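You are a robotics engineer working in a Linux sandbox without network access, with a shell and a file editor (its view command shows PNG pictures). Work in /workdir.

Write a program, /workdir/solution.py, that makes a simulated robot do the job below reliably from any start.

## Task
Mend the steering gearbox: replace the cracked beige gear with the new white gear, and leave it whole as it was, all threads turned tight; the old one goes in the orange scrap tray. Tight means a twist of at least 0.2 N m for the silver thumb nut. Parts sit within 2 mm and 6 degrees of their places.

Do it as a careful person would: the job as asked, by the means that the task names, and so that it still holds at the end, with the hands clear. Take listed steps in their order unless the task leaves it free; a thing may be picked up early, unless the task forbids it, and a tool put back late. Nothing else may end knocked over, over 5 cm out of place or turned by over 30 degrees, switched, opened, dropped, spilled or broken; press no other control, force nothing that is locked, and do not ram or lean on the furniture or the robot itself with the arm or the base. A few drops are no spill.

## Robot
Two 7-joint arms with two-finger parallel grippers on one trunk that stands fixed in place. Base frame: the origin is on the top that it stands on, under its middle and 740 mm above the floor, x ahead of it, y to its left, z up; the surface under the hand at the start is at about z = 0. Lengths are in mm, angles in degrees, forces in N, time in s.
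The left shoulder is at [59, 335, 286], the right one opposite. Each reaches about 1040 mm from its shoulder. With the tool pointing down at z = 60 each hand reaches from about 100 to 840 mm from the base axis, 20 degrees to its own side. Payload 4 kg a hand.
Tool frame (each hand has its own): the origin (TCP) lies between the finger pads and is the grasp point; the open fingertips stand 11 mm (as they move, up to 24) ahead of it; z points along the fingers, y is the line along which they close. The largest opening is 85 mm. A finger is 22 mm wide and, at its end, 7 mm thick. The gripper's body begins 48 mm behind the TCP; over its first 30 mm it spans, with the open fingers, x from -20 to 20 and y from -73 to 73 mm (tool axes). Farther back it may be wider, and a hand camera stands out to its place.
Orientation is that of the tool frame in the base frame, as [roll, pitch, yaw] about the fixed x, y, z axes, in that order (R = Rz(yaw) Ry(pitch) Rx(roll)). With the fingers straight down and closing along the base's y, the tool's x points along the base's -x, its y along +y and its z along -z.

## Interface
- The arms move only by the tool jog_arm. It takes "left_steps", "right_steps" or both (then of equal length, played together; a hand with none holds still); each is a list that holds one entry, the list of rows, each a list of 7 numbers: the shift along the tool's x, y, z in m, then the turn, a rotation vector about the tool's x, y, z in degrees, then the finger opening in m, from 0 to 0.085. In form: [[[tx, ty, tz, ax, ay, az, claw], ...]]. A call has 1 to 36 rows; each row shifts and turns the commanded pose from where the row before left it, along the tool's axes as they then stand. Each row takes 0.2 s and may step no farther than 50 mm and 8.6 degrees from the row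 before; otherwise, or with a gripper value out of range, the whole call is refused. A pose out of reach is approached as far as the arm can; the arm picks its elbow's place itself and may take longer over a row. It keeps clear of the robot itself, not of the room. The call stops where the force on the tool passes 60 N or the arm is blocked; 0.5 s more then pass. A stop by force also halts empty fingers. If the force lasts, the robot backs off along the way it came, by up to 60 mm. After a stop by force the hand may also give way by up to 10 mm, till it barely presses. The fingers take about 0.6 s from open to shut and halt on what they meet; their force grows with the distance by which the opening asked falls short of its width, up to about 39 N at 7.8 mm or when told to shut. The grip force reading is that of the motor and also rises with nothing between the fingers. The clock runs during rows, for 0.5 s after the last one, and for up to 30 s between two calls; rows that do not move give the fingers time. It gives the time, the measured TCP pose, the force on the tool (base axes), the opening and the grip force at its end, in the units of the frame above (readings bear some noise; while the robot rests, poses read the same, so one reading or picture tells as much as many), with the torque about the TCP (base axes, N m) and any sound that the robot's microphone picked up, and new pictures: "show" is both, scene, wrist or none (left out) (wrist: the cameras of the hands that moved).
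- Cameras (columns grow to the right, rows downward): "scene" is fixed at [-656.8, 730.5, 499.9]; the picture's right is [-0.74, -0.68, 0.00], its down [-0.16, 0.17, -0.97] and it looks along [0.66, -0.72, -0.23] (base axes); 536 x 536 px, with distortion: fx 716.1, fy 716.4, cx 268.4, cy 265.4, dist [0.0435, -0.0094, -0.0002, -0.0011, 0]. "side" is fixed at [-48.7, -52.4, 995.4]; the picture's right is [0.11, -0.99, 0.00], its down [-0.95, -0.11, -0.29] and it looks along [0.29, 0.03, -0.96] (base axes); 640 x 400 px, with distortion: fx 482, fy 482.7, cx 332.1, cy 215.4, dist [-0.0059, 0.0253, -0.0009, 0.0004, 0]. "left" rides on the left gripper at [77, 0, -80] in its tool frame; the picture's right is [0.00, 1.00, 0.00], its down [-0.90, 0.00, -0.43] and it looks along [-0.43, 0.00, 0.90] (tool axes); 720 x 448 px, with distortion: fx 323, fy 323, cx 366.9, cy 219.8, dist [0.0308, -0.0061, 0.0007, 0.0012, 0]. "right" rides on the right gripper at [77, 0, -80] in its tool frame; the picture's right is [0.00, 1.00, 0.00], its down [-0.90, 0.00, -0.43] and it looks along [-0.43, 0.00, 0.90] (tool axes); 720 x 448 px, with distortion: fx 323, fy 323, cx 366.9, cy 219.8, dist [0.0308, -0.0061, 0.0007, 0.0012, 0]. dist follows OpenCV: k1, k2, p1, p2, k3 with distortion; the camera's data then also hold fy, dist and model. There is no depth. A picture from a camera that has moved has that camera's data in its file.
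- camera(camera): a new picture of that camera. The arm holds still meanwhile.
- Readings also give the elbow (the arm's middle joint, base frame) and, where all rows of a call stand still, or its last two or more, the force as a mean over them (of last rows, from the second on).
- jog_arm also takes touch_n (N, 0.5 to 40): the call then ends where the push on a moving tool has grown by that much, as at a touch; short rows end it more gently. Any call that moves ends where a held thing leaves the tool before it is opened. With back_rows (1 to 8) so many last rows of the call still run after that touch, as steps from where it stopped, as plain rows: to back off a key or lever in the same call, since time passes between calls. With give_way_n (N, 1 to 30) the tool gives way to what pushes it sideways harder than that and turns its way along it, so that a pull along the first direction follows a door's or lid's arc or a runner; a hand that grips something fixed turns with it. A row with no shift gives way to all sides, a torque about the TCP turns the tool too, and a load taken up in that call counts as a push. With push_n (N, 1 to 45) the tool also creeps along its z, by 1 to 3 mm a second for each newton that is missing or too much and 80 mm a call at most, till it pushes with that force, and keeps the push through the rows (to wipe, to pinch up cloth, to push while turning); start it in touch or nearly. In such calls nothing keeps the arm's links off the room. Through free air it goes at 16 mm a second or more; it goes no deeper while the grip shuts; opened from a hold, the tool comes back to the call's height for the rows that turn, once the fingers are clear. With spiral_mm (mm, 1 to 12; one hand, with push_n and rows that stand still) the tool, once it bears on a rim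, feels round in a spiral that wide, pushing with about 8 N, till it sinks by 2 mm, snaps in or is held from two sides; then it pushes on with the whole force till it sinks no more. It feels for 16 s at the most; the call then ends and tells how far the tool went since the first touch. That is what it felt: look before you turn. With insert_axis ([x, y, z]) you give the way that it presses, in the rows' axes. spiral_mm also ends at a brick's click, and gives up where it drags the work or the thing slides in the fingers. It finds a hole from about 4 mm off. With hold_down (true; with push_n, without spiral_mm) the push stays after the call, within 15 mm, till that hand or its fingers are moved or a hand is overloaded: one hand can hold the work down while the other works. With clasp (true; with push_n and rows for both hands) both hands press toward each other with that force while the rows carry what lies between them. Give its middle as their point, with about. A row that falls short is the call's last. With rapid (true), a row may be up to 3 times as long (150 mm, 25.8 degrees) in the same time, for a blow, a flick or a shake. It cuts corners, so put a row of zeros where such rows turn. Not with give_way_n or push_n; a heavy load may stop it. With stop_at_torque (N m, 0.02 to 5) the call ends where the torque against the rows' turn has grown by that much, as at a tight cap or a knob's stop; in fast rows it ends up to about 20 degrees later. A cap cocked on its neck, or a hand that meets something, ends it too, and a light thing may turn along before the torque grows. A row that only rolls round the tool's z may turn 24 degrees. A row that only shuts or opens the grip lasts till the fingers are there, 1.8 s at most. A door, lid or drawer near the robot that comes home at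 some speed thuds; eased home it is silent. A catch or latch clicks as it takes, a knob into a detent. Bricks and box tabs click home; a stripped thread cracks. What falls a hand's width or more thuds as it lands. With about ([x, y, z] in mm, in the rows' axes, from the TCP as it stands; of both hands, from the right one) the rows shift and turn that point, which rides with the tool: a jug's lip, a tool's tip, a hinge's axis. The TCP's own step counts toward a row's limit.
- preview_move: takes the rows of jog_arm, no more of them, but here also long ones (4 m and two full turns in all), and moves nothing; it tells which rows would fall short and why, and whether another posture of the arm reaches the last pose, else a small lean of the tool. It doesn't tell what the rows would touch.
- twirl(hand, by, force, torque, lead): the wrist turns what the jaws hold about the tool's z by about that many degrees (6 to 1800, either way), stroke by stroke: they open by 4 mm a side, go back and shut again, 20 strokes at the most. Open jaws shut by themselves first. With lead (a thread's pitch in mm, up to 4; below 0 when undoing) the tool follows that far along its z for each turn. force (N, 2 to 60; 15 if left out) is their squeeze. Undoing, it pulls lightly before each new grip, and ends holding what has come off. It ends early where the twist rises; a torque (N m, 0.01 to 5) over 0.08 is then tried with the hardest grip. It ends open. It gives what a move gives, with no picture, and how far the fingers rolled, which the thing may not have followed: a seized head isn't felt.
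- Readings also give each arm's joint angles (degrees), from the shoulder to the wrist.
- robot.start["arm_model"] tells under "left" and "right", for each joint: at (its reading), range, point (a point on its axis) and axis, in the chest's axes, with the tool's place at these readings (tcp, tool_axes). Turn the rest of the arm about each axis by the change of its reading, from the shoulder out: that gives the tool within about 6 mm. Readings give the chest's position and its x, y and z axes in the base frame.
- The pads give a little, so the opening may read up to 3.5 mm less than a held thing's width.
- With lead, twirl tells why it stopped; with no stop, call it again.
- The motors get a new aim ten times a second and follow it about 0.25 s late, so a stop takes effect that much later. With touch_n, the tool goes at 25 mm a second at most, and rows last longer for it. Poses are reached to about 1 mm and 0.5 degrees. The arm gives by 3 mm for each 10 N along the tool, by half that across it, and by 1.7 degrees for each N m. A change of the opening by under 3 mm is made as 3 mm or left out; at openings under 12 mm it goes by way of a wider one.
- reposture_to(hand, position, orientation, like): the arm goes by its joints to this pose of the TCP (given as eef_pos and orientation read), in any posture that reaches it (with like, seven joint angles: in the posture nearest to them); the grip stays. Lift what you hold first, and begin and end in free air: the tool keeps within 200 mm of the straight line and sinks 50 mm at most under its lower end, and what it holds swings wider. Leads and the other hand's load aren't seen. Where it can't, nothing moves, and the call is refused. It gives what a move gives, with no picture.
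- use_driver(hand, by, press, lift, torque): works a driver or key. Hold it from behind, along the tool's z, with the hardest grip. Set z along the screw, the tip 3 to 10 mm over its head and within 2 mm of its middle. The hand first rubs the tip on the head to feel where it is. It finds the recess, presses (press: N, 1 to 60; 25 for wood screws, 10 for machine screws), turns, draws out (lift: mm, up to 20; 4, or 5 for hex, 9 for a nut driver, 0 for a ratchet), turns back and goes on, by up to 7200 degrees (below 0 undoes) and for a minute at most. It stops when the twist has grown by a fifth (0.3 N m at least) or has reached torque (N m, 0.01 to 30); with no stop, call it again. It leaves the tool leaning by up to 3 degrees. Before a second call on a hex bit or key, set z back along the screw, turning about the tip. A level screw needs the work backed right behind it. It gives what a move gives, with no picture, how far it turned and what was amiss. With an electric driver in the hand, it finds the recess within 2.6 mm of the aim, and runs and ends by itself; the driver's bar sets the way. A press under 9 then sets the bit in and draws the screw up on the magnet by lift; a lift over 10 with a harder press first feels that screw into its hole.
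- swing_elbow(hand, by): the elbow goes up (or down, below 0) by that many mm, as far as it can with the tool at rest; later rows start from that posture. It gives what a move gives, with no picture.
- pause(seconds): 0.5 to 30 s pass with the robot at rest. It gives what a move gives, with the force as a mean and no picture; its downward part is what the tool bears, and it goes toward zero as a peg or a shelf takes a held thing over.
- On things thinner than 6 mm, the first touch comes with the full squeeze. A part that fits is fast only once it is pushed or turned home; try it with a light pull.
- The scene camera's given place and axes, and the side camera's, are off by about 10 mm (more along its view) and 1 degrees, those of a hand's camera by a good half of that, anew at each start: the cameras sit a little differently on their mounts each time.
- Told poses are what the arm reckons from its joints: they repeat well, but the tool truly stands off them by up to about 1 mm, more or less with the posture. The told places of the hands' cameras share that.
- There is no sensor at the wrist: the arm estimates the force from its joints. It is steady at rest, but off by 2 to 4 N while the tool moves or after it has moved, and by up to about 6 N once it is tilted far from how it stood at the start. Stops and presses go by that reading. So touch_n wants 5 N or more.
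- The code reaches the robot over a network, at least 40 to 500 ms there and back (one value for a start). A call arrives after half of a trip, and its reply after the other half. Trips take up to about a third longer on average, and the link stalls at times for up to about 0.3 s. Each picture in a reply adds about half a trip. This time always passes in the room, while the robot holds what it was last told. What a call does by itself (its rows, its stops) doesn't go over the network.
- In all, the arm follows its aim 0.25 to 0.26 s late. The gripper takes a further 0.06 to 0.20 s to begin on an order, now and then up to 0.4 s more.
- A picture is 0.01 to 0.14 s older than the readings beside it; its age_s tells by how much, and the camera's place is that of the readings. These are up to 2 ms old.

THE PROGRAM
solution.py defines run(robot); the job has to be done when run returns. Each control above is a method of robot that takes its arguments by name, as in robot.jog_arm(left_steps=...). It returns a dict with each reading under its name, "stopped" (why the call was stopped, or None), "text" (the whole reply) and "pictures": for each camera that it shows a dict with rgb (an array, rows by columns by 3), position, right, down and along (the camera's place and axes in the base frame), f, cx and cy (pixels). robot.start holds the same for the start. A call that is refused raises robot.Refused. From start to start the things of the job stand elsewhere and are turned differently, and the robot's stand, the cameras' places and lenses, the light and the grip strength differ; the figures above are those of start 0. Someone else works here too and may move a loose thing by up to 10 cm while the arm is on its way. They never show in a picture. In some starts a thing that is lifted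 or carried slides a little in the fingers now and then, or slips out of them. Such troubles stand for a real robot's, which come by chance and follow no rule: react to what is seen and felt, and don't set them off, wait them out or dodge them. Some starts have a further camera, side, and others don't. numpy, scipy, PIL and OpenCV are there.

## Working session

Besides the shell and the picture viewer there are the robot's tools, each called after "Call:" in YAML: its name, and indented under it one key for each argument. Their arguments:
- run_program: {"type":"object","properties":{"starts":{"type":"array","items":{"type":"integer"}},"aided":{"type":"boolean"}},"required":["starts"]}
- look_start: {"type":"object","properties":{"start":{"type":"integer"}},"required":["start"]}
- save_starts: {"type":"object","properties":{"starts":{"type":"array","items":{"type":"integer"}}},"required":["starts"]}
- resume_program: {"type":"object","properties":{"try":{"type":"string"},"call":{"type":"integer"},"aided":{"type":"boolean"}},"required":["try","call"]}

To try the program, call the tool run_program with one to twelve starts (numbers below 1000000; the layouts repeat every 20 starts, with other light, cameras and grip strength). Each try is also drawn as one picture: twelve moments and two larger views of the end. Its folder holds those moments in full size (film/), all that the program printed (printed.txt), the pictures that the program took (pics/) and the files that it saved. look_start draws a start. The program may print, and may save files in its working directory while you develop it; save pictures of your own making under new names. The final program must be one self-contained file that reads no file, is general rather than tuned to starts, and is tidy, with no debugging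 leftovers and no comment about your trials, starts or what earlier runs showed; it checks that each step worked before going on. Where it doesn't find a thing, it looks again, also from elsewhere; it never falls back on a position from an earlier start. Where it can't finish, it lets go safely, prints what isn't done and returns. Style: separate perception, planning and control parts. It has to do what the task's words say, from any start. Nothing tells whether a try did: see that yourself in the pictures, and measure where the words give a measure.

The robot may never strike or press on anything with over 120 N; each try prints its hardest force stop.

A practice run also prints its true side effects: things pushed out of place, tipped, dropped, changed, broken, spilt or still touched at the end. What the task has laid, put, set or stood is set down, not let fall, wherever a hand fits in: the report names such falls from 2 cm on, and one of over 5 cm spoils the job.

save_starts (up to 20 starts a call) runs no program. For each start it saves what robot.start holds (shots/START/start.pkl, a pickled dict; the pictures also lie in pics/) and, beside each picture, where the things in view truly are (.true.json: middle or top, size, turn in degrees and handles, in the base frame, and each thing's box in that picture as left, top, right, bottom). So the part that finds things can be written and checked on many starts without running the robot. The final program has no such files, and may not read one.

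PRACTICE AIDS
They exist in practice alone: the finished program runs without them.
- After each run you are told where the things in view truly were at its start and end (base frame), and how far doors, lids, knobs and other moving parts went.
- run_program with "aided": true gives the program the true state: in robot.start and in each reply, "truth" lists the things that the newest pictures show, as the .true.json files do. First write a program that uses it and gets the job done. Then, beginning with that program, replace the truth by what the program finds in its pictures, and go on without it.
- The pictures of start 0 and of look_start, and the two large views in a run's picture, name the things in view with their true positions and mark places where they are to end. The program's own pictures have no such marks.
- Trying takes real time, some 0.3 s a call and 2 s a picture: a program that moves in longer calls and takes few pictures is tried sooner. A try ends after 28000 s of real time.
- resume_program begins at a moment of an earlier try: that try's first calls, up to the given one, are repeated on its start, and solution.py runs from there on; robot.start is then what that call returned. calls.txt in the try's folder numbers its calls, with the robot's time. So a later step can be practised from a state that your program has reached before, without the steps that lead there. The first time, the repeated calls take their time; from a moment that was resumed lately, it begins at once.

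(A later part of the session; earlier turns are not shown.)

```bash
cd /workdir && cat src/p4_job.py
```

```text
# ======================================================================================
# The job
# ======================================================================================

TIGHT = 0.25         # N m; the fingers turn on past this until they slip
TRIES = 5


class Mechanic:
    """Does the job step by step. One hand works at a time, while the other rests."""

    def __init__(self, robot):
        self.link, self.planner = Link(robot), Planner()
        self.arms = {hand: Arm(self.link, hand) for hand in HANDS}
        self.cameras = {hand: HandCamera(self.link, self.arms[hand]) for hand in HANDS}
        self.rests = {hand: ready_pose(hand) for hand in HANDS}
        self.gearbox = {}       # as each hand that can work on it reckons its place
        self.overviews = []
        self.hand = None        # the hand at work
        self.held, self.hold = None, None
        self.nuts = [Part(f"nut {n}", NUT, stud, 100, True) for n, stud in enumerate(STUDS, 1)]
        self.bridge = Part("bridge", BRIDGE, MIDDLE, 92, True)
        self.red = Part("red gear", OUTPUT_GEAR, OUTPUT_SHAFT, 76, True)
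        self.blue = Part("blue gear", double_gear("blue"), MIDDLE_SHAFT, 66, True)
        self.old = Part("cracked gear", double_gear("beige"), INPUT_SHAFT, 56, True)
        self.new = Part("new gear", double_gear("white"), INPUT_SHAFT, 56)
        self.tray = Part("tray", TRAY)
        self.things = [*self.nuts, self.bridge, self.red, self.blue, self.old, self.new, self.tray]

    @property
    def arm(self):
        return self.arms[self.hand]

    def steps(self):
        """The whole job, as (words, method, arguments)."""
        yield "take the starting posture", self.take_posture, ()
        yield "find the gearbox", self.survey, ()
        for thing in (self.new, self.tray):
            yield f"find the {thing.name}", self.find, (thing,)
        for part in (*self.nuts, self.bridge, self.red, self.blue):
            yield f"take off the {part.name}", self.remove, (part,)
        yield "put the cracked gear in the tray", self.scrap, ()
        for gear, driven in ((self.new, self.blue), (self.blue, self.red), (self.red, None)):
            yield f"fit the {gear.name}", self.fit_gear, (gear, driven)
        yield "fit the bridge", self.fit_bridge, ()
        for nut in reversed(self.nuts):
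            yield f"screw {nut.name} tight", self.fit_nut, (nut,)
        yield "move the hands clear", self.rest, ()

    def persist(self, words, step, arguments):
        """Does a step, starting it anew after trouble; tells whether it is done."""
        for _ in range(TRIES):
            try:
                step(*arguments)
                return True
            except Trouble as trouble:
                print(f"Trying to {words}: {trouble}")
                self.recover()
        return False

    def recover(self):
        """Empties the hand and draws it back; what it still holds is set down."""
        if self.hand is None:
            return
        try:
            if self.held and self.arm.width > self.held.kind.width / 2:
                self.arm.move(backed_off(self.arm.pose, 50), 15)
                self.park()
            else:
                if self.held:
                    self.put(self.held, Place(self.hold.place_at(self.arm.pose).foot * (1, 1, 0)))
                self.held = None
                self.arm.grip(max(self.arm.opening, self.arm.width + 10))
                self.arm.move(backed_off(self.arm.pose, 50), 15)
        except Trouble as trouble:
            print(f"Backing off: {trouble}")

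    # ---- moving about ----

    def take_posture(self):
        for hand, arm in self.arms.items():
            arm.reposture(ready_pose(hand))
            self.planner.solids[hand] = arm.solids()

    def balls(self, hand):
        if self.held and hand == self.hand:
            return np.vstack([hand_balls(self.held.kind.width), self.hold.balls(self.held.kind)])
        return hand_balls(self.arms[hand].opening)

    def travel(self, hand, pose, opening=None):
        if self.hand != hand:
            self.rest()
        self.hand = hand
        if opening and opening != self.arm.opening:
            self.arm.grip(opening)
        legs = self.planner.route(hand, self.arm.pose, pose, self.balls(hand))
        if not legs:
            raise Trouble(f"the {hand} hand has no free way to {pose[:3].round()}")
        for leg in legs:
            if np.abs(np.subtract(leg[-1], leg[0])).max() > 0.5:
                self.arm.follow(leg)

    def rest(self):
        if self.hand:
            self.travel(self.hand, self.rests[self.hand])
            self.planner.solids[self.hand] = self.arm.solids()
            self.hand = None

    def switch_cost(self, hand):
        return 0 if hand == self.hand else 12

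    # ---- looking ----

    def look(self):
        return self.cameras[self.hand].look()

    def look_at(self, target, z, turn=0.0):
        """A picture of a point by the hand that gets there best, or None."""
        options = []
        for hand in [self.hand] if self.held else self.gearbox:
            heading = self.arms[hand].pose[3] if hand == self.hand else bearing(target - SHOULDER[hand])
            found = self.planner.viewpoint(hand, target, z, self.balls(hand), heading + turn,
                                           0.3 if turn else 0.05)
            if found:
                options.append((found[0] + self.switch_cost(hand), hand, found[1]))
        if not options:
            return None
        self.travel(*min(options, key=lambda option: option[0])[1:])
        return self.look()

    def look_round(self):
        views = []
        for hand in HANDS:
            for pose in lookouts(hand):
                self.travel(hand, pose, WIDE_OPEN)
                views.append(self.look())
        self.overviews += views
        return views

    def map_unknown(self):
        known = [solid for name, solids in self.planner.solids.items()
                 for solid in solids if name not in ("unknown", *HANDS)]
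        self.planner.solids["unknown"] = [Relief(heights_over_mat(self.overviews), known)]

    def survey(self):
        """Finds the gearbox, and calibrates each hand's camera on it."""
        score, rough = max(map(match_gearbox, self.look_round()), key=lambda found: found[0])
        if score < 0.5:
            raise Trouble("no gearbox is in sight")
        rough.foot[2] = 0
        self.planner.solids["gearbox"] = gearbox_solids(rough)
        self.map_unknown()
        self.rests = {hand: rest_pose(hand, rough.foot) for hand in HANDS}
        for hand in HANDS:
            self.travel(hand, self.rests[hand])
        for hand in sorted(HANDS, key=lambda hand: -np.linalg.norm(rough.foot - SHOULDER[hand])):
            views = []
            for turn, z, askance in ((-110, 215, 14), (-55, 260, -14), (0, 215, 14),
                                     (55, 260, 14), (110, 215, -14)):
                found = self.planner.viewpoint(hand, rough.point(MIDDLE, NUT_TOP), z, self.balls(hand),
                                               bearing(rough.foot - SHOULDER[hand]) + turn, 0.3, askance)
                if found:
                    self.travel(hand, found[1])
                    views.append(self.look())
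            place = calibrate(views, rough) if views else None
            if place:
                self.gearbox[hand] = rough = place
                self.planner.solids["gearbox"] = gearbox_solids(place)
                self.overviews += views
        if not self.gearbox:
            raise Trouble("the pictures do not settle where the gearbox stands")

    def put(self, thing, place):
        """Notes where a thing stands outside the gearbox, or that it stands nowhere."""
        thing.place = place
        self.planner.solids[thing.name] = part_solids(thing.kind, place) if place else []

    def sight(self, view, thing, near):
        """Tells whether a picture shows the thing near a point, and notes its place if so."""
        others = [o.place for o in self.things if o is not thing and o.kind is thing.kind and o.place]
        place = view and recognise(view, thing.kind, near, 130, others)
        if place:
            self.put(thing, place)
        return bool(place)

    def find(self, thing):
        """Looks for a thing on the mat: where it was, then where overviews show its like."""
        def spots():
            if thing.place:
                yield thing.place.foot
            yield from likely_spots(self.overviews, thing.kind)[:3]
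            if not self.held:
                yield from likely_spots(self.look_round(), thing.kind)[:5]

        for spot in spots():
            for z, turn in ((190, 0), (260, 100), (190, 160)):
                if self.sight(self.look_at(spot, z + 2 * thing.kind.radius - 56, turn), thing, spot):
                    self.map_unknown()
                    return
        raise Trouble(f"the {thing.name} is not to be seen")

    # ---- picking up and setting down ----

    def close_on(self, kind):
        self.arm.grip(0)
        if abs(self.arm.width - kind.width) > 1.5:
            raise Trouble(f"the fingers shut to {self.arm.width} mm, not {kind.width}")

    def descend(self, grasp, kind):
        """Brings the open fingers down round a part."""
        self.arm.settle(grasp.before(kind.height + FINGERTIP + 4 - kind.grip_height))
        if self.arm.lower(grasp.pose):
            raise Trouble("the fingers met something on their way down")
        self.arm.settle(grasp.pose)

    def lift(self, part, place, grasp):
        """Lifts the gripped part from its place."""
        self.held, self.hold = part, Hold.of(self.arm.pose, place, grasp.pose[4])
        self.hold.offset[1] = 0
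        self.put(part, None)
        start = self.arm.pose
        self.arm.follow([start, backed_off(start, 40, grasp.slant)], 6)
        part.seated = False
        self.arm.move(grasp.before(HOVER))
        self.slide_in_grip()

    def slide_in_grip(self):
        """How far the held part is seen from where it was gripped."""
        kind, pose = self.held.kind, self.arm.pose
        if self.arm.width < kind.width / 2:
            raise Trouble(f"the {self.held.name} has left the fingers")
        expected = self.hold.place_at(pose)
        score, seen = measure_part(self.look(), kind, expected, 6)
        self.link.robot.note('in hand', self.held.name, round(score, 2), turned((seen.foot - expected.foot)[:2], -pose[3]).round(2), round(seen.yaw - expected.yaw, 2), self.hold)
        return np.hypot(*(seen.foot - expected.foot)[:2]) if score > 0.3 else np.inf

    def choose_grasp(self, part, hands):
        """An upright grasp by one of these hands, or else any grasp that gets the part out."""
        options = []
        for takers, leans, detour in ((hands, [0], 0), (self.gearbox, LEANS, 40)):
            if all(grasp.cost > detour for grasp in options):
                for hand in takers:
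                    grasp = self.planner.grasp(hand, part, part.place, leans, self.arms[hand].pose[3])
                    if grasp and self.planner.route(hand, self.arms[hand].pose, grasp.before(HOVER),
                                                    hand_balls(part.kind.opening)):
                        grasp.cost += detour + self.switch_cost(hand)
                        options.append(grasp)
        if not options:
            raise Trouble(f"no hand can get at the {part.name}")
        return min(options, key=lambda grasp: grasp.cost)

    def pick_up(self, part, hands):
        """Picks a part up from the mat, following it if it has been moved."""
        for _ in range(TRIES):
            planned = self.choose_grasp(part, hands)
            self.travel(planned.hand, planned.before(HOVER), part.kind.opening)
            if not self.sight(self.look(), part, part.place.foot):
                self.find(part)
                continue
            grasp = planned.refitted(part.kind, part.place)
            self.link.robot.note('pick', part.name, planned, (grasp.pose - planned.pose).round(1), part.place)
            if np.abs(grasp.pose - planned.pose).max() < 4:
                self.descend(grasp, part.kind)
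                self.close_on(part.kind)
                self.lift(part, part.place, grasp)
                return
        raise Trouble(f"the {part.name} does not stay where it is seen")

    def fetch(self, part, hands):
        """Gets a part upright into one of the hands, by way of free mat if need be."""
        if not hands:
            raise Trouble(f"no hand reaches where the {part.name} is to go")
        for _ in range(TRIES):
            if not self.held:
                self.pick_up(part, hands)
            if self.hand in hands and self.hold.lean == 0:
                return
            self.park(taker=self.hand if self.hand in hands else hands[0])
        raise Trouble(f"the {part.name} cannot be gripped upright")

    def let_go(self, lift=HOVER):
        """Opens the fingers and draws back; gives the place where the part was left."""
        part, place = self.held, self.hold.place_at(self.arm.pose)
        self.arm.grip(part.kind.opening)
        self.held = None
        pose = self.arm.pose
        self.arm.follow([pose, backed_off(pose, lift)], 20)
        return place

    def set_down(self, pose):
        """Lowers the held part until it stands."""
        part = self.held
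        self.travel(self.hand, backed_off(pose, HOVER))
        self.arm.move(backed_off(pose, 12), 20)
        if not self.arm.lower(backed_off(pose, -8)):
            raise Trouble(f"nothing bears the {part.name}")
        if self.arm.position[2] > pose[2] + 9:
            raise Trouble(f"something is in the way of the {part.name}")
        floor = self.hold.place_at(pose).foot[2]
        place = self.let_go()
        place.foot[2] = floor
        self.put(part, place)

    def park(self, taker=None):
        """Stands the held part on free mat, where the taker can pick it up."""
        part = self.held
        pose = self.planner.parking(self.hand, part, self.hold, self.arm.pose, taker)
        if pose is None:
            raise Trouble(f"there is no room for the {part.name}")
        self.set_down(pose)
        if not self.sight(self.look(), part, part.place.foot):
            self.find(part)

    # ---- taking the gearbox apart ----

    def remove(self, part):
        if part.seated:
            self.unscrew(part) if part.kind is NUT else self.lift_off(part)
        if self.held:
            self.park()
        elif not part.seated:
            self.find(part)

    def seat_grasps(self, part):
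        """Grasps of a part on its seat, by the hands that are at ease there."""
        grasps = [self.planner.grasp(hand, part, part.seat(gearbox), [0], self.arms[hand].pose[3],
                                     ["gearbox"], gearbox.yaw) for hand, gearbox in self.gearbox.items()]
        grasps = sorted(filter(None, grasps), key=lambda grasp: grasp.cost)
        if not grasps:
            raise Trouble(f"no hand can get at the seat of the {part.name}")
        return [grasp for grasp in grasps if grasp.cost < max(18, grasps[0].cost + 5)]

    def lift_off(self, part, preferred=HANDS):
        """Lifts a gear or the bridge off its seat."""
        grasp = min(self.seat_grasps(part),
                    key=lambda g: g.cost + self.switch_cost(g.hand) + 60 * (g.hand not in preferred))
        gearbox = self.gearbox[grasp.hand]
        self.travel(grasp.hand, grasp.before(HOVER - 30), part.kind.opening)
        if part.kind.teeth:
            yaw, plainness = gear_yaw(self.look(), part.kind, part.seat(gearbox))
            self.link.robot.note('seat yaw', part.name, yaw, plainness)
            if plainness < 0.3:
                raise Trouble(f"the {part.name} is not on its shaft")
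            part.seat_yaw = yaw - gearbox.yaw
            grasp = grasp.refitted(part.kind, part.seat(gearbox))
        self.descend(grasp, part.kind)
        self.close_on(part.kind)
        self.lift(part, part.seat(gearbox), grasp)

    def scrap(self):
        """Takes the cracked gear out and stands it in the tray."""
        old, tray = self.old, self.tray
        hands = [hand for hand in self.gearbox if self.planner.into_tray(
            hand, old.kind, nominal_hold(old.kind, 0), tray.place, 0) is not None]
        if old.seated:
            self.lift_off(old, hands)
            self.new.seat_yaw = old.seat_yaw
        self.fetch(old, hands)
        self.find(tray)
        pose = self.planner.into_tray(self.hand, old.kind, self.hold, tray.place, self.arm.pose[3])
        if pose is None:
            raise Trouble("the tray is out of reach")
        self.set_down(pose)
        score, _ = measure_part(self.look(), old.kind, old.place, 6)
        self.link.robot.note('in tray', score)
        if score < 0.35:
            raise Trouble("the cracked gear is not to be seen in the tray")

    # ---- nuts ----

    def over_nut(self, nut, heading):
        seat = nut.seat(self.gearbox[nut.hand])
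        return np.array([*seat.point(MIDDLE, NUT.grip_height), heading, 0])

    def sweep(self, nut, hand):
        return self.planner.sweep(hand, nut.seat(self.gearbox[hand]).point(MIDDLE, NUT.grip_height))

    def regrip(self, nut, heading):
        """Lets go of the nut, turns back to the heading and grips it again."""
        arm = self.arm
        arm.play([arm.grip_row(NUT.opening), *arm.roll_rows(arm.pose[3] - heading)])
        arm.settle(self.over_nut(nut, heading))
        self.close_on(NUT)

    def turn_nut(self, nut, heading, step=24.0, **options):
        """Turns the gripped nut along its thread to the heading; tells why it stopped early."""
        start = self.arm.pose[3]
        stopped = self.arm.play(self.arm.roll_rows(start - heading, step, THREAD_PITCH), **options)
        nut.rise += (self.arm.pose[3] - start) / 360 * THREAD_PITCH
        return stopped

    def thread_holds(self):
        """Pulls lightly on the gripped nut, and tells whether it stays."""
        pose, force = self.arm.pose, self.arm.reading("ft_force")[2]
        self.arm.move(backed_off(pose, 3.5), 1.2)
        pull, gain = force - self.arm.reading("ft_force")[2], self.arm.position[2] - pose[2]
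        self.link.robot.note('pull', round(pull, 1), round(gain, 1))
        return pull > 6

    def unscrew(self, nut):
        """Turns a nut off its stud and lifts it."""
        sweeps = {hand: sweep for hand in self.gearbox if (sweep := self.sweep(nut, hand))}
        if not sweeps:
            raise Trouble(f"no hand can turn {nut.name}")
        nut.hand = max(sweeps, key=lambda hand: np.ptp(sweeps[hand]) - 4 * self.switch_cost(hand))
        first, last = sweeps[nut.hand]
        grasp = Grasp(nut.hand, self.over_nut(nut, first), 0, 0)
        self.travel(nut.hand, grasp.before(HOVER - 30), NUT.opening)
        self.descend(grasp, NUT)
        goal = (THREAD_TURNS + 0.15) * THREAD_PITCH
        while goal < (THREAD_TURNS + 4) * THREAD_PITCH:
            self.regrip(nut, first)
            self.turn_nut(nut, min(last, first + 5 + max(0, goal - nut.rise) * 360 / THREAD_PITCH))
            if nut.rise >= goal:
                pose = self.arm.pose
                if not self.thread_holds():
                    nut.rise = THREAD_TURNS * THREAD_PITCH
                    foot = self.arm.position - (0, 0, NUT.grip_height)
                    self.lift(nut, Place(foot), Grasp(nut.hand, pose, 0, 0))
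                    return
                goal += THREAD_PITCH / 2
        raise Trouble(f"{nut.name} does not come off")

    def start_nut(self, nut):
        """Sets a nut on the tip of its stud."""
        nut.rise = THREAD_TURNS * THREAD_PITCH
        self.fetch(nut, [nut.hand])
        pose = self.over_nut(nut, self.sweep(nut, nut.hand)[1])
        pose = self.hold.poses_for(pose[:3] - (0, 0, NUT.grip_height), pose[3])[0]
        self.slide_on(nut, pose, STUD_TOP, 2.5, (0, 0, 0))
        nut.seated, self.held = True, None

    def fit_nut(self, nut):
        """Screws a nut down until it is tight."""
        if not nut.seated:
            self.start_nut(nut)
        first, last = self.sweep(nut, nut.hand)
        if self.arm.opening:
            grasp = Grasp(nut.hand, self.over_nut(nut, last), 0, 0)
            self.travel(nut.hand, grasp.before(HOVER - 30), NUT.opening)
            self.descend(grasp, NUT)
            self.close_on(NUT)
        for _ in range(4):
            nut.rise = min(nut.rise, THREAD_TURNS * THREAD_PITCH)
            self.turn_nut(nut, first, push_n=5)
            caught = self.thread_holds()
            self.regrip(nut, last)
            if caught:
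                break
            nut.rise = THREAD_TURNS * THREAD_PITCH
        else:
            raise Trouble(f"{nut.name} does not catch the thread")
        while nut.rise > -2 * THREAD_PITCH:
            stopped = self.turn_nut(nut, first, stop_at_torque=0.3)
            self.regrip(nut, last)
            if stopped and self.tighten(nut):
                self.arm.grip(NUT.opening)
                self.arm.move(backed_off(self.arm.pose, HOVER - 30), 20)
                return
        raise Trouble(f"{nut.name} does not get tight")

    def tighten(self, nut):
        """Turns the gripped nut in small steps; tells whether the twist got high enough."""
        idle, twists = self.arm.twist(6), []
        for _ in range(11):
            self.turn_nut(nut, self.arm.pose[3] - 4, 2)
            twists.append(self.arm.twist() - idle)
            if max(twists[:-2], default=0) > TIGHT:
                break
        self.link.robot.note('twists', nut.rise, np.round(twists, 2))
        return max(twists) > TIGHT

    # ---- building the gearbox up ----

    def slide_on(self, part, pose, pin_top, tolerance, twists):
        """Lowers the held part over its pins to the pose. Where it stops short, it feels
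        for the hole, or tries the next twist."""
        arm = self.arm
        self.travel(self.hand, backed_off(pose, HOVER))
        if self.slide_in_grip() > 2.5:
            raise Trouble(f"the {part.name} has slid in the fingers")
        clear = pin_top - self.hold.place_at(pose).foot[2]
        arm.settle(backed_off(pose, clear + 5), 0.3)
        for twist, next_twist in zip(twists, (*twists[1:], 0)):
            arm.lower(backed_off(pose + (0, 0, 0, twist, 0), -4))
            high = arm.position[2] - pose[2]
            self.link.robot.note('slide', part.name, twist, round(high, 1))
            if high > max(clear - 8, tolerance):
                arm.feel_for_hole(3)
                if arm.position[2] - pose[2] < high - 1.5:
                    pose[:2] = arm.position[:2]
                high = arm.position[2] - pose[2]
                self.link.robot.note('spiral', round(high, 1))
            if high < tolerance:
                return
            arm.move(backed_off(pose + (0, 0, 0, twist, 0), high + 3), 3)
            arm.settle(backed_off(pose + (0, 0, 0, next_twist, 0), high + 3), 0.3)
        raise Trouble(f"the {part.name} stops {high:.0f} mm short of its seat")

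    def seat_pose(self, part):
        self.fetch(part, [grasp.hand for grasp in self.seat_grasps(part)])
        pose = self.planner.onto_seat(self.hand, part, self.hold, self.gearbox[self.hand], self.arm.pose[3])
        if pose is None:
            raise Trouble(f"the {part.name} is gripped the wrong way round")
        return pose

    def fit_gear(self, gear, driven):
        """Slides a gear on its shaft and into mesh, and works out how the next one meshes."""
        third = 120 / WHEEL_TEETH
        self.slide_on(gear, self.seat_pose(gear), SHAFT_TOP, 2.0, (0, third, -third, 0, third, -third))
        gear.seated = True
        before, left = gear.seat(self.gearbox[self.hand]), self.let_go(HOVER - 30)
        yaw, plainness = gear_yaw(self.look(), gear.kind, Place(before.foot, left.yaw))
        self.link.robot.note('fitted', gear.name, left.yaw, yaw, plainness)
        if plainness < 0.3:
            raise Trouble(f"the {gear.name} is not to be seen on its shaft")
        if driven:
            driven.seat_yaw -= wrap(yaw - before.yaw, 360 / PINION_TEETH) * PINION_TEETH / WHEEL_TEETH

    def fit_bridge(self):
        bridge = self.bridge
        self.slide_on(bridge, self.seat_pose(bridge), STUD_TOP, 1.5, (0, 0.6, -0.6, 1.2, -1.2))
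        bridge.seated = True
        self.let_go(HOVER - 30)
        seat = bridge.seat(self.gearbox[self.hand])
        score, seen = measure_part(self.look(), BRIDGE, seat, 4)
        self.link.robot.note('fitted bridge', score, seen.foot - seat.foot, seen.yaw - seat.yaw)
        if score < 0.3 or np.linalg.norm(seen.foot - seat.foot) > 2:
            raise Trouble("the bridge is not to be seen on its seat")


def run(robot):
    mechanic = Mechanic(robot)
    steps = list(mechanic.steps())
    for number, (words, step, arguments) in enumerate(steps):
        if not mechanic.persist(words, step, arguments):
            mechanic.persist(*steps[-1])
            print("Not done: " + "; ".join(words for words, _, _ in steps[number:-1]))
            return
    print("The gearbox is mended.")
```

```bash
cd /workdir && cat src/p3_control.py src/dev_rec.py
```

```text
# ======================================================================================
# Control
# ======================================================================================

MAX_ROWS = 36


class Link:
    """The robot and its newest readings."""

    def __init__(self, robot):
        self.robot, self.state = robot, robot.start

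    def call(self, control, **arguments):
        """Runs a control and tells why it was stopped, if it was."""
        try:
            self.state = getattr(self.robot, control)(**arguments)
        except self.robot.Refused as refusal:
            raise Trouble(f"{control} was refused: {refusal}") from refusal
        return self.state["stopped"]

    def picture(self, camera):
        return self.robot.camera(camera=camera)["pictures"][camera]


class Arm:
    """Turns poses into the rows of jog_arm, keeping track of the pose that it aims at."""

    def __init__(self, link, hand):
        self.link, self.hand = link, hand
        self.opening = WIDE_OPEN
        self.aim, self.aim_axes = self.position, self.axes

    def reading(self, name):
        return np.array(self.link.state[f"{self.hand}_{name}"], float)

    @property
    def position(self):
        return self.reading("eef_pos")

    @property
    def axes(self):
        return Rotation.from_euler("xyz", self.reading("orientation"), degrees=True)

    @property
    def width(self):
        return float(self.reading("gripper_width"))

    @property
    def pose(self):
        """The measured pose; the last joint tells which way round the hand has turned."""
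        _, y, z = self.axes.as_matrix().T
        heading = np.degrees(np.arctan2(y[0], -y[1]))
        lean = np.degrees(np.arctan2(z[:2] @ turned((1, 0), heading), -z[2]))
        pose = np.array([*self.position, heading, lean])
        about = arm_bearing(self.hand, pose) - SIDE[self.hand] * self.reading("joint angles")[6]
        pose[3] = about + wrap(heading - about)
        return pose

    def solids(self):
        return arm_solids(self.hand, self.reading("joint angles")[0], self.reading("elbow"), self.pose)

    def row(self, shift=(0, 0, 0), turn=(0, 0, 0)):
        """A row in the tool's axes, with the aim moved on by it."""
        self.aim = self.aim + self.aim_axes.apply(shift)
        self.aim_axes = self.aim_axes * Rotation.from_rotvec(turn, degrees=True)
        return [float(v) for v in (*np.divide(shift, 1000), *turn, self.opening / 1000)]

    def row_to(self, pose):
        back, axes = self.aim_axes.inv(), Rotation.from_matrix(tool_axes(pose))
        return self.row(back.apply(pose[:3] - self.aim), (back * axes).as_rotvec(degrees=True))

    def grip_row(self, opening):
        self.opening = opening
        return self.row()

    def roll_rows(self, angle, step=24.0, lead=0.0):
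        """Rows that turn the hand clockwise, sinking by the lead in each turn."""
        count = max(1, int(np.ceil(abs(angle) / step)))
        return [self.row((0, 0, lead * angle / 360 / count), (0, 0, angle / count)) for _ in range(count)]

    def play(self, rows, **options):
        """Runs the rows and tells why they were stopped, if they were. The aim is then drawn
        toward the measured pose, so that the next move makes up for what this one lacked."""
        for first in range(0, len(rows), MAX_ROWS):
            steps = {f"{self.hand}_steps": [rows[first:first + MAX_ROWS]]}
            stopped = self.link.call("jog_arm", **steps, **options)
            if stopped:
                break
        shift, turn = self.position - self.aim, self.aim_axes.inv() * self.axes
        astray = np.linalg.norm(shift) > 8 or np.degrees(turn.magnitude()) > 4
        share = 1.0 if stopped or astray or "push_n" in options else 0.6
        self.aim = self.aim + share * shift
        self.aim_axes = self.aim_axes * Rotation.from_rotvec(share * turn.as_rotvec())
        if stopped and not options or astray and not stopped and "push_n" not in options:
            raise Trouble(f"the {self.hand} hand did not get there: {stopped or 'out of reach'}")
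        return stopped

    def follow(self, path, step=42.0, **options):
        return self.play([self.row_to(pose) for pose in stepped(path, step, 7.5)], **options)

    def move(self, pose, step=42.0, **options):
        return self.follow([self.pose, pose], step, **options)

    def settle(self, pose, tolerance=0.45):
        """Goes to a pose, and corrects until the hand reads within the tolerance of it."""
        for _ in range(5):
            self.move(pose)
            error = self.pose - pose
            if np.hypot(*error[:2]) < tolerance and abs(error[3]) < tolerance:
                return

    def lower(self, pose, force=7.0):
        """Goes slowly toward a pose; tells whether something was touched on the way."""
        return bool(self.move(pose, 4.0, touch_n=force))

    def grip(self, opening):
        self.play([self.grip_row(opening)])

    def reposture(self, pose):
        """Rises, and goes by the joints to an upright pose with the elbow straight up."""
        self.move(at_height(self.pose, max(self.pose[2], pose[2])))
        orientation = Rotation.from_matrix(tool_axes(pose)).as_euler("xyz", degrees=True)
        self.link.call("reposture_to", hand=self.hand, position=pose[:3].tolist(),
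                       orientation=orientation.tolist(),
                       like=[float(angle) for angle in plain_posture(self.hand, pose)])
        self.aim, self.aim_axes = self.position, self.axes

    def twist(self, samples=4):
        """The torque against a clockwise turn of the hand, as a mean of some readings."""
        torques = []
        for _ in range(samples):
            self.link.call("pause", seconds=0.5)
            torques.append(self.reading("wrist_torque")[2])
        return np.mean(torques)

    def feel_for_hole(self, reach):
        self.play([self.row(), self.row()], push_n=8, spiral_mm=reach)


class HandCamera:
    """Takes pictures with a hand's camera, placed in the same frame as that hand's poses."""

    def __init__(self, link, arm):
        self.link, self.arm = link, arm
        self.mount = Mount()
        self.offsets = []

    def look(self):
        picture = self.link.picture(self.arm.hand)
        expected = self.arm.position + self.arm.axes.apply(CAMERA_IN_TOOL)
        self.offsets.append(picture["position"] - expected)
        return View(picture, self.mount, np.median(self.offsets, axis=0))




# ---- development only: records every call -------------------------------------------
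import pickle as _pickle, time as _time, traceback as _traceback
class Recorder:
    def __init__(s, robot):
        s._r=robot; s.Refused=robot.Refused; s.start=robot.start; s._f=open('log.pkl','wb'); s._n=0; s._t=open('trace.txt','w')
        s._save('start',{},robot.start)
    def _save(s,name,kw,rep):
        rep=dict(rep)
        if rep.get('pictures'):
            rep['pictures']={c:{**p,'rgb':cv2.imencode('.png',p['rgb'])[1]} for c,p in rep['pictures'].items()}
        _pickle.dump((name,kw,rep),s._f); s._f.flush()
        if name=='jog_arm':
            h='left' if 'left_steps' in kw else 'right'; l=rep; o=l[h+'_orientation']
            opt={k:v for k,v in kw.items() if not k.endswith('steps')}
            print(f"#{s._n} {l['t']:.0f} {h[0]} n{len(kw[h+'_steps'][0])} {opt or ''} p{l[h+'_eef_pos']} o{[round(o[0]%360-180,1),o[1],o[2]]} F{l[h+'_ft_force']} Tz{l[h+'_wrist_torque'][2]} w{l[h+'_gripper_width']} q{np.round(l[h+'_joint angles']).astype(int).tolist()} {(l['stopped'] or '')[:110]} {l.get('sound') or ''}".replace(', ',','),file=s._t,flush=True)
        elif name!='pause': print(f"#{s._n} {name} {kw} {rep.get('stopped') or ''}",file=s._t,flush=True)
    def note(s,*a): print('   ',*a,file=s._t,flush=True)
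    def __getattr__(s,name):
        def f(**kw):
            rep=getattr(s._r,name)(**kw); s._n+=1; s._save(name,kw,rep); return rep
        return f
_run=run
def run(robot):
    robot=Recorder(robot)
    global print
    import builtins
    def print(*a,**k):
        builtins.print(*a,**k)
        if 'file' not in k: builtins.print('!!!',*a,file=robot._t,flush=True)
    try: _run(robot)
    except Exception: print(_traceback.format_exc()[-900:])
```

```bash
cd /workdir && cat src/p2_planning.py
```

```text
# ======================================================================================
# Planning
# ======================================================================================

HOVER = 75.0         # how far the hand stands off a grip to look and to travel
FINGERTIP = 23.5     # ahead of the TCP, with the fingers on a part
MAX_ROLL = 135.0     # of the hand from the bearing of its arm
LEANS = (0, 6, -6, 11, -11, 17, -17, 24, -24, 32, -32)


@dataclass
class Prism:
    """An upright solid over a rectangle that is grown by the rounding."""
    middle: tuple
    half: tuple
    rounding: float
    bottom: float
    top: float
    yaw: float = 0.0

    def distance(self, points):
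        q = np.abs(turned(points[..., :2] - self.middle[:2], -self.yaw)) - self.half
        u, v, z = q[..., 0], q[..., 1], points[..., 2]
        flat = (np.hypot(np.maximum(u, 0), np.maximum(v, 0))
                + np.minimum(np.maximum(u, v), 0) - self.rounding)
        upright = np.maximum(self.bottom - z, z - self.top)
        return (np.hypot(np.maximum(flat, 0), np.maximum(upright, 0))
                + np.minimum(np.maximum(flat, upright), 0))


@dataclass
class Rod:
    start: np.ndarray
    end: np.ndarray
    radius: float

    def distance(self, points):
        along, offset = self.end - self.start, points - self.start
        share = np.clip(offset @ along / (along @ along), 0, 1)
        return np.linalg.norm(offset - share[..., None] * along, axis=-1) - self.radius


class Relief:
    """Things of unknown kind, given by their heights over the cells of the map."""

    def __init__(self, heights, known):
        """What stands on or by the known solids is left out; the rest is filled and widened."""
        cells = grid(MAP_X, MAP_Y, [4]).reshape(*heights.shape, 3)
        heights = np.where(np.min([solid.distance(cells) for solid in known], axis=0) < 22, 0, heights)
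        heights = ndimage.grey_closing(heights, 3)
        heights = np.maximum(heights, ndimage.grey_dilation(heights, 5) - 60)
        levels = np.arange(0, MAP_TOP + 1, MAP_CELL)
        free = heights[..., None] <= levels
        self.field = (ndimage.distance_transform_edt(free) - 0.5) * MAP_CELL

    def distance(self, points):
        cells = (points - (MAP_X[0], MAP_Y[0], 0)) / MAP_CELL
        inside = ndimage.map_coordinates(self.field, np.moveaxis(cells, -1, 0), order=1,
                                         mode="nearest")
        return np.maximum(inside, points[..., 2] - MAP_TOP)


def stand_solids():
    """The fixed parts of the robot: its mast and the columns of its arms."""
    return [Prism(MIDDLE, (0, 0), 50, 0, 85), Prism((-17.5, 0), (92.5, 30), 0, 85, 112),
            Rod(np.array([0.0, 0, 108]), np.array([-155.0, 0, 750]), 22),
            *(Prism(SHOULDER[hand], (0, 0), 50, 0, 335) for hand in HANDS)]


def arm_solids(hand, first_joint, elbow, pose):
    wrist = backed_off(pose, WRIST_TO_TCP)[:3]
    return [Prism(SHOULDER[hand], (26, 47), 20, 240, 335, -SIDE[hand] * first_joint),
            Rod(SHOULDER[hand] + (0, 0, 60), elbow, 52), Rod(elbow, wrist, 50),
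            Rod(wrist, backed_off(pose, 60)[:3], 105)]


def part_solids(kind, place):
    bottom = place.foot[2]
    return [Prism(place.point(np.add(a, b) / 2), (np.hypot(*np.subtract(b, a)) / 2, 0), radius,
                  bottom, bottom + kind.height, place.yaw + bearing(np.subtract(b, a)))
            for a, b, radius in kind.outline]


def gearbox_solids(gearbox):
    """Its tabs, base, deck, wheels, nuts, hub and bridge."""
    middle, yaw = gearbox.foot, gearbox.yaw
    return [Prism(middle, (122, 12), 0, 0, 8, yaw), Prism(middle, (102, 51), 0, 0, 10, yaw),
            Prism(middle, (96, 43), 0, 0, 54, yaw), Prism(middle, (39, 0), 29, 0, 86, yaw),
            *(Prism(gearbox.point(stud), (0, 0), 13, 0, 116) for stud in STUDS),
            Prism(gearbox.point(OUTPUT_SHAFT), (0, 0), 9, 0, 110),
            *part_solids(BRIDGE, Place(gearbox.point(MIDDLE, 92), yaw))]


def hand_balls(opening):
    """Balls (x, y, z, radius) in the tool's frame that stand for the hand and its wrist."""
    half, knuckle = opening / 2, 64 + 9 * opening / WIDE_OPEN
    tip = FINGERTIP + 0.5 - 13 * (opening / WIDE_OPEN) ** 2.5
    sides = np.array([-1, 1])
    return np.vstack([
        grid((-7, 7), sides * (half + 5), np.linspace(-12, tip - 4, 4), [5]),
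        grid((-8, 8), sides * (half + 17), (-17, -32), [10]),
        grid((-10, 10), np.linspace(10 - knuckle, knuckle - 10, 7), (-53, -70), [12]),
        grid((71, 84, 96), (-8, 8), (-83, -95, -107), [10]),
        grid((-50, -36), (-10, 10), (-91, -103, -114), [10]),
        grid((50, 72), (-32, -11, 11, 32), [-157], [15]),
        grid([0], [0], np.linspace(-115, -WRIST_TO_TCP, 8), [46])])


def part_balls(kind):
    """Balls in the part's own frame along its edge, at the level of its foot."""
    rims = [point + turned((radius - 4, 0), np.arange(0, 360, 30 if a == b else 90))
            for a, b, radius in kind.outline
            for point in np.linspace(a, b, 1 + int(np.hypot(*np.subtract(b, a)) / 20))]
    rims = np.vstack(rims)
    return np.column_stack([rims, np.full((len(rims), 2), 4.0)])


@dataclass
class Hold:
    """How a part hangs in a hand: its foot from the TCP (out, left, up), and its yaw."""
    offset: np.ndarray
    yaw: float
    lean: float

    @staticmethod
    def of(pose, place, lean):
        shift = place.foot - pose[:3]
        return Hold(np.append(turned(shift[:2], -pose[3]), shift[2]), place.yaw - pose[3], lean)

    def place_at(self, pose):
        return Place(Place(pose[:3], pose[3]).point(self.offset[:2], self.offset[2]),
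                     pose[3] + self.yaw)

    def poses_for(self, feet, headings):
        """Poses with these headings that bring the part's foot to these points."""
        headings = np.atleast_1d(headings).astype(float)
        poses = np.empty((len(headings), 5))
        poses[:, :3] = feet - np.array([0, 0, self.offset[2]])
        poses[:, :2] -= turned(self.offset[:2], headings)
        poses[:, 3], poses[:, 4] = headings, self.lean
        return poses

    def balls(self, kind):
        """The part's balls in the tool's frame."""
        balls = part_balls(kind)
        balls[:, :2] = turned(balls[:, :2], self.yaw)
        balls[:, :3] = (balls[:, :3] + self.offset) @ tool_axes(np.array([0, 0, 0, 0, self.lean]))
        return balls


@dataclass
class Grasp:
    hand: str
    pose: np.ndarray
    slant: float            # of the way to it
    cost: float

    def before(self, distance):
        return backed_off(self.pose, distance, self.slant)

    def refitted(self, kind, place):
        """The same grasp of the part where it now stands, with the least change of heading."""
        turns = np.array(kind.grip_turns or [self.pose[3] - place.yaw])
        changes = wrap(place.yaw + turns - self.pose[3])
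        nearest = np.abs(changes).argmin()
        hold = nominal_hold(kind, self.pose[4], turns[nearest])
        pose = hold.poses_for(place.foot, self.pose[3] + changes[nearest])[0]
        return Grasp(self.hand, pose, self.slant, self.cost)


def nominal_hold(kind, lean, turn=0.0):
    """A grip with the heading `turn` off the part's yaw. A leaning pad has a low corner,
    which stays as high as a level pad's edge and comes near the part's middle."""
    touch = np.array([-np.clip(0.3 * lean, -6, 6), 0, FINGERTIP])
    height = kind.grip_height - FINGERTIP + (11 - abs(touch[0])) * abs(np.sin(np.radians(lean)))
    offset = tool_axes(np.array([0, 0, 0, 0, lean])) @ touch
    return Hold(offset - np.append(turned((kind.grip_at, 0), -turn), height), -turn, lean)


def arm_bearing(hand, poses):
    return bearing(backed_off(poses, WRIST_TO_TCP)[..., :3] - SHOULDER[hand])


def unwound(hand, poses):
    """The same poses, with their headings within half a turn of the arm's bearing."""
    poses, middle = np.array(poses, float), arm_bearing(hand, poses)
    poses[..., 3] = middle + wrap(poses[..., 3] - middle)
    return poses


def reach_margin(hand, poses, max_roll=MAX_ROLL):
    """Roughly how many mm the poses lie inside what the arm reaches with its elbow up."""
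    arm = backed_off(poses, WRIST_TO_TCP)[..., :3] - SHOULDER[hand]
    span, radial = np.linalg.norm(arm, axis=-1), np.hypot(arm[..., 0], arm[..., 1])
    corner = np.clip((FOREARM ** 2 + span ** 2 - UPPER_ARM ** 2) / (2 * FOREARM * span), -1, 1)
    slope = np.arctan2(arm[..., 2], radial) - np.arccos(corner)
    forearm = np.concatenate([arm[..., :2] * (np.cos(slope) / radial)[..., None],
                              np.sin(slope)[..., None]], -1)
    bend = np.degrees(np.arccos(np.clip((forearm * tool_axes(poses)[..., 2]).sum(-1), -1, 1)))
    roll = np.abs(wrap(poses[..., 3] - bearing(arm)))
    return np.minimum.reduce([span - 255, 715 - span, radial - 140, 2 * (112 - bend),
                              2 * (max_roll - roll), 2 * (140 - np.abs(bearing(arm)))])


def stepped(path, shift, turn):
    """The poses along a path of straight legs, at most that far apart, less the first."""
    steps = []
    for a, b in zip(path, path[1:]):
        count = max(np.linalg.norm((b - a)[:3]) / shift, np.linalg.norm((b - a)[3:]) / turn)
        steps.extend(np.linspace(a, b, 1 + int(np.ceil(count)))[1:])
    return np.array(steps or path[-1:])


def ways_between(hand, a, b):
    """Straight and round the arm's column; the hand turns evenly against its arm."""
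    ends = np.array([a, b])
    count = 2 + int(np.linalg.norm((b - a)[:3]) / 70)
    spokes = ends[:, :2] - SHOULDER[hand][:2]
    straight, round_about = np.linspace(a, b, count), np.linspace(a, b, count)
    round_about[:, :2] = SHOULDER[hand][:2] + turned(
        np.outer(np.linspace(*np.hypot(*spokes.T), count), (1, 0)), np.linspace(*bearing(spokes), count))
    rolls = np.linspace(*(ends[:, 3] - arm_bearing(hand, ends)), count)
    for way in (straight, round_about):
        way[1:-1, 3] = (arm_bearing(hand, way) + rolls)[1:-1]
    return straight, round_about


def crossings(hand, a, b):
    """Ways from a to b, direct or by points ahead, turning on the way, after it or before it."""
    ways = list(ways_between(hand, a, b))
    for ahead in grid((260, 390), (0, 250, -250)):
        via = np.array([*ahead, max(a[2], b[2]), 0, 0])
        via[3] = arm_bearing(hand, via) + np.mean([end[3] - arm_bearing(hand, end) for end in (a, b)])
        ways += [np.vstack([first, second[1:]]) for first in ways_between(hand, a, via)
                 for second in ways_between(hand, via, b)]
    for way in ways:
        yield way
        for kept in (a, b):
            yield np.vstack([a, np.column_stack([way[:, :3], np.tile(kept[3:], (len(way), 1))]), b])


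def ready_pose(hand):
    return np.array([430.0, 480 * SIDE[hand], 380, 0, 0])


def lookouts(hand):
    """Poses from which the hand's camera sees its side of the bench."""
    return [ready_pose(hand), *(np.array([x, y * SIDE[hand], z, 0.0, 0.0])
                                for x, y, z in ((430, 130, 380), (290, 60, 330)))]


def rest_pose(hand, work):
    """Out to the hand's own side, with its arm pointing away from the work."""
    away = SIDE[hand] * bearing(SHOULDER[hand] - work)
    angle = SIDE[hand] * np.clip(away % 360, 60, 112)
    return np.array([*(SHOULDER[hand][:2] + turned((420, 0), angle)), 335, angle, 0])


def plain_posture(hand, pose):
    """The joint angles that reach an upright pose with the elbow straight up."""
    arm = backed_off(pose, WRIST_TO_TCP)[:3] - SHOULDER[hand]
    span, towards = np.linalg.norm(arm), bearing(arm)
    shoulder = np.degrees(np.arccos(arm[2] / span) - np.arccos(
        (UPPER_ARM ** 2 + span ** 2 - FOREARM ** 2) / (2 * UPPER_ARM * span)))
    elbow = np.degrees(np.arccos((span ** 2 - UPPER_ARM ** 2 - FOREARM ** 2) / (2 * UPPER_ARM * FOREARM)))
    return [-SIDE[hand] * towards, shoulder, 0, elbow, 0, 180 - shoulder - elbow,
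            -SIDE[hand] * (pose[3] - towards)]


class Planner:
    """Chooses poses and paths that a hand reaches and that keep it clear of the solids."""

    def __init__(self):
        everywhere = Prism(MIDDLE, (2000, 2000), 0, 0, MAP_TOP)
        self.solids = {"stand": stand_solids(), "unknown": [everywhere]}

    def distance(self, points, without=()):
        nearest = np.full(points.shape[:-1], np.inf)
        for name, solids in self.solids.items():
            for solid in solids if name not in without else ():
                nearest = np.minimum(nearest, solid.distance(points))
        return nearest

    def clearance(self, hand, poses, balls, without=()):
        points = poses[..., None, :3] + balls[:, :3] @ np.swapaxes(tool_axes(poses), -1, -2)
        return (self.distance(points, (hand, *without)) - balls[:, 3]).min(-1)

    def best(self, hand, poses, costs, balls, without=(), approach=0.0, slant=0.0,
             least=3.0, ample=25.0):
        """The cheapest pose that is free, and so is the approach to it, as (cost, pose)."""
        ways = np.stack([backed_off(poses, distance, slant)
                         for distance in np.linspace(0, approach, 1 + int(approach / 15))])
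        margin = reach_margin(hand, ways).min(0)
        costs = costs + 0.3 * np.maximum(0, 40 - margin)
        order = [i for i in np.argsort(costs) if margin[i] >= 0 and np.isfinite(costs[i])]
        found = None
        for first in range(0, min(len(order), 900), 30):
            some = order[first:first + 30]
            if found and found[0] <= costs[some[0]]:
                break
            room = self.clearance(hand, ways[:, some], balls, without).min(0)
            total = np.where(room >= least, costs[some] + 2 * np.maximum(0, ample - room), np.inf)
            if total.min() < (found[0] if found else np.inf):
                found = total.min(), unwound(hand, poses[some[total.argmin()]])
        return found

    def route(self, hand, start, goal, balls):
        """Legs up, across and down, the lowest and plainest with room to spare; or None."""
        ends = np.array([start, unwound(hand, goal)])
        room_at_ends = self.clearance(hand, ends, balls)
        reach = min(0.0, reach_margin(hand, ends, MAX_ROLL + 15).min() - 1)
        least_lack, fallback = np.inf, None
        for z in np.arange(ends[:, 2].min(), 430, 45):
            up, down = at_height(ends, np.maximum(ends[:, 2], z))
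            for across in crossings(hand, up, down):
                legs = [[ends[0], up], across, [down, ends[1]]]
                poses = stepped(np.vstack(legs), 20, 10)
                if reach_margin(hand, poses, MAX_ROLL + 15).min() < reach:
                    continue
                away = np.linalg.norm(poses[:, None, :2] - ends[:, :2], axis=-1)
                wanted = np.minimum(20, (room_at_ends - 2 + 0.15 * away).min(1))
                room = self.clearance(hand, poses, balls)
                lack = (wanted - room).max()
                if lack <= 0:
                    return legs
                if lack < least_lack and room.min() >= min(3, room_at_ends.min() - 2):
                    least_lack, fallback = lack, legs
        return fallback

    def viewpoint(self, hand, target, z, balls, heading, insist=0.02, askance=0.0):
        """A pose at this height, with about this heading, that sees the target about that
        far to one side, as (cost, pose)."""
        spread = np.linspace(-0.9, 0.9, 19) * (z + 80 - target[2])
        poses = grid(target[0] + spread, target[1] + spread, [z], heading + np.arange(0, 360, 20), [0])
        seen = np.einsum("ni,nij->nj", target - poses[:, :3], tool_axes(poses)) - CAMERA_IN_TOOL
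        inward = np.degrees(np.arctan2(-seen[:, 0], seen[:, 2]))
        aside = np.degrees(np.arctan2(seen[:, 1], seen[:, 2]))
        costs = np.abs(inward - 17) + np.abs(aside - askance) + insist * np.abs(wrap(poses[:, 3] - heading))
        costs[(inward < 5) | (inward > 40) | (np.abs(aside) > 30)] = np.inf
        return self.best(hand, poses, costs, balls, least=12)

    def grasp(self, hand, part, place, leans, heading, without=(), axis=None):
        """The best grasp of a part that stands there, with the hand along the axis if given."""
        kind, options = part.kind, []
        turns = np.array(kind.grip_turns or np.arange(0, 360, 10.0))
        if axis is not None:
            turns = turns[np.abs(wrap(place.yaw + turns - axis, 180)) < 15]
        for lean, slant in sorted(grid(leans, (0, 15, -15)).tolist(), key=lambda o: np.abs(o).sum()):
            awkward = abs(lean) + abs(slant)
            if any(option.cost <= awkward for option in options):
                break
            holds = [nominal_hold(kind, lean, turn) for turn in turns]
            poses = unwound(hand, np.vstack([h.poses_for(place.foot, place.yaw - h.yaw) for h in holds]))
            costs = (awkward + 0.04 * np.abs(poses[:, 3] - heading)
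                     + 0.04 * np.abs(poses[:, 3] - arm_bearing(hand, poses)))
            balls = np.vstack([hand_balls(kind.opening), holds[0].balls(kind)])
            found = self.best(hand, poses, costs, balls, (part.name, *without), HOVER, slant)
            if found:
                options.append(Grasp(hand, found[1], slant, found[0]))
        return min(options, key=lambda option: option.cost, default=None)

    def sweep(self, hand, point):
        """The widest range of headings that the hand can turn through over a nut."""
        middle = bearing(point - SHOULDER[hand])
        poses = grid(*point[:, None], middle + np.arange(1 - MAX_ROLL, MAX_ROLL, 4), [0])
        free = np.ones(len(poses), bool)
        for rise in (0, 8):
            raised = backed_off(poses, rise)
            free &= reach_margin(hand, raised) >= 0
            free &= self.clearance(hand, raised, hand_balls(NUT.opening), ["gearbox"]) >= 6
        runs, count = ndimage.label(free)
        if not count:
            return None
        headings = poses[runs == 1 + np.bincount(runs)[1:].argmax(), 3]
        return (headings[0], headings[-1]) if headings[-1] - headings[0] >= 60 else None

    def parking(self, hand, part, hold, pose, taker=None):
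        """A pose near this one that stands the held part on free mat, where the taker's
        hand can pick it up. What both hands reach is kept for handing over."""
        kind = part.kind
        feet = grid(np.arange(120, 620, 20), np.arange(-700, 701, 20), [0])
        narrowest = max(radius for _, _, radius in kind.outline)
        feet = feet[self.distance(feet + (0, 0, 5), HANDS) >= narrowest + 24]
        upright = np.pad(feet + (0, 0, kind.grip_height), ((0, 0), (0, 2)))
        reaches = {h: np.minimum(*(reach_margin(h, backed_off(upright, d), 360) for d in (0, HOVER)))
                   for h in HANDS}
        reach = reaches[taker or hand]
        cramped = np.maximum(0, 80 - reach) + np.maximum(0, 110 - self.distance(feet + (0, 0, 105), HANDS))
        if not taker:
            cramped += 70 * (np.minimum(*reaches.values()) > 20)
        feet, cramped = feet[reach >= 15], cramped[reach >= 15]
        headings = np.arange(0, 360, 15.0)
        poses = unwound(hand, hold.poses_for(np.repeat(feet, len(headings), 0), np.tile(headings, len(feet))))
        costs = (0.3 * np.repeat(cramped, len(headings))
                 + 0.06 * np.linalg.norm(poses[:, :2] - pose[:2], axis=1)
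                 + 0.03 * np.abs(poses[:, 3] - pose[3])
                 + 0.06 * np.abs(poses[:, 3] - arm_bearing(hand, poses)))
        usable = reach_margin(hand, poses) >= 20
        usable[usable] = self.clearance(hand, poses[usable], hold.balls(kind)[::3], HANDS) >= 24
        balls = np.vstack([hand_balls(kind.opening), hold.balls(kind)])
        found = self.best(hand, poses[usable], costs[usable], balls, approach=HOVER, least=15, ample=35)
        return found and found[1]

    def into_tray(self, hand, kind, hold, tray, heading):
        """The best pose that stands the held part in the tray, or None."""
        slack = np.divide(TRAY_SIZE, 2) - kind.radius - 14
        options = grid(*(np.linspace(-s, s, 5) for s in slack), np.arange(0, 360, 15))
        feet = np.array([tray.point(uv, TRAY_FLOOR) for uv in options[:, :2]])
        poses = unwound(hand, hold.poses_for(feet, options[:, 2]))
        costs = (0.4 * np.hypot(options[:, 0], options[:, 1]) + abs(hold.lean)
                 + 0.04 * np.abs(poses[:, 3] - heading))
        balls = np.vstack([hand_balls(kind.opening), hold.balls(kind)])
        found = self.best(hand, poses, costs, balls, ["tray"], HOVER)
        return found and found[1]

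    def onto_seat(self, hand, part, hold, gearbox, heading):
        """The pose that seats the held gear or bridge; a gear's wheel then meshes."""
        seat = part.seat(gearbox)
        turns = np.arange(WHEEL_TEETH) * 360 / WHEEL_TEETH if part.kind.teeth else np.zeros(1)
        headings = seat.yaw - hold.yaw + turns
        poses = unwound(hand, hold.poses_for(seat.foot, headings))
        askew = np.abs(wrap(headings - gearbox.yaw, 180))
        costs = np.where(askew < 15, 0.3 * askew + 0.04 * np.abs(poses[:, 3] - heading), np.inf)
        found = self.best(hand, poses, costs, hand_balls(part.kind.opening), ["gearbox"], HOVER)
        return found and found[1]
```

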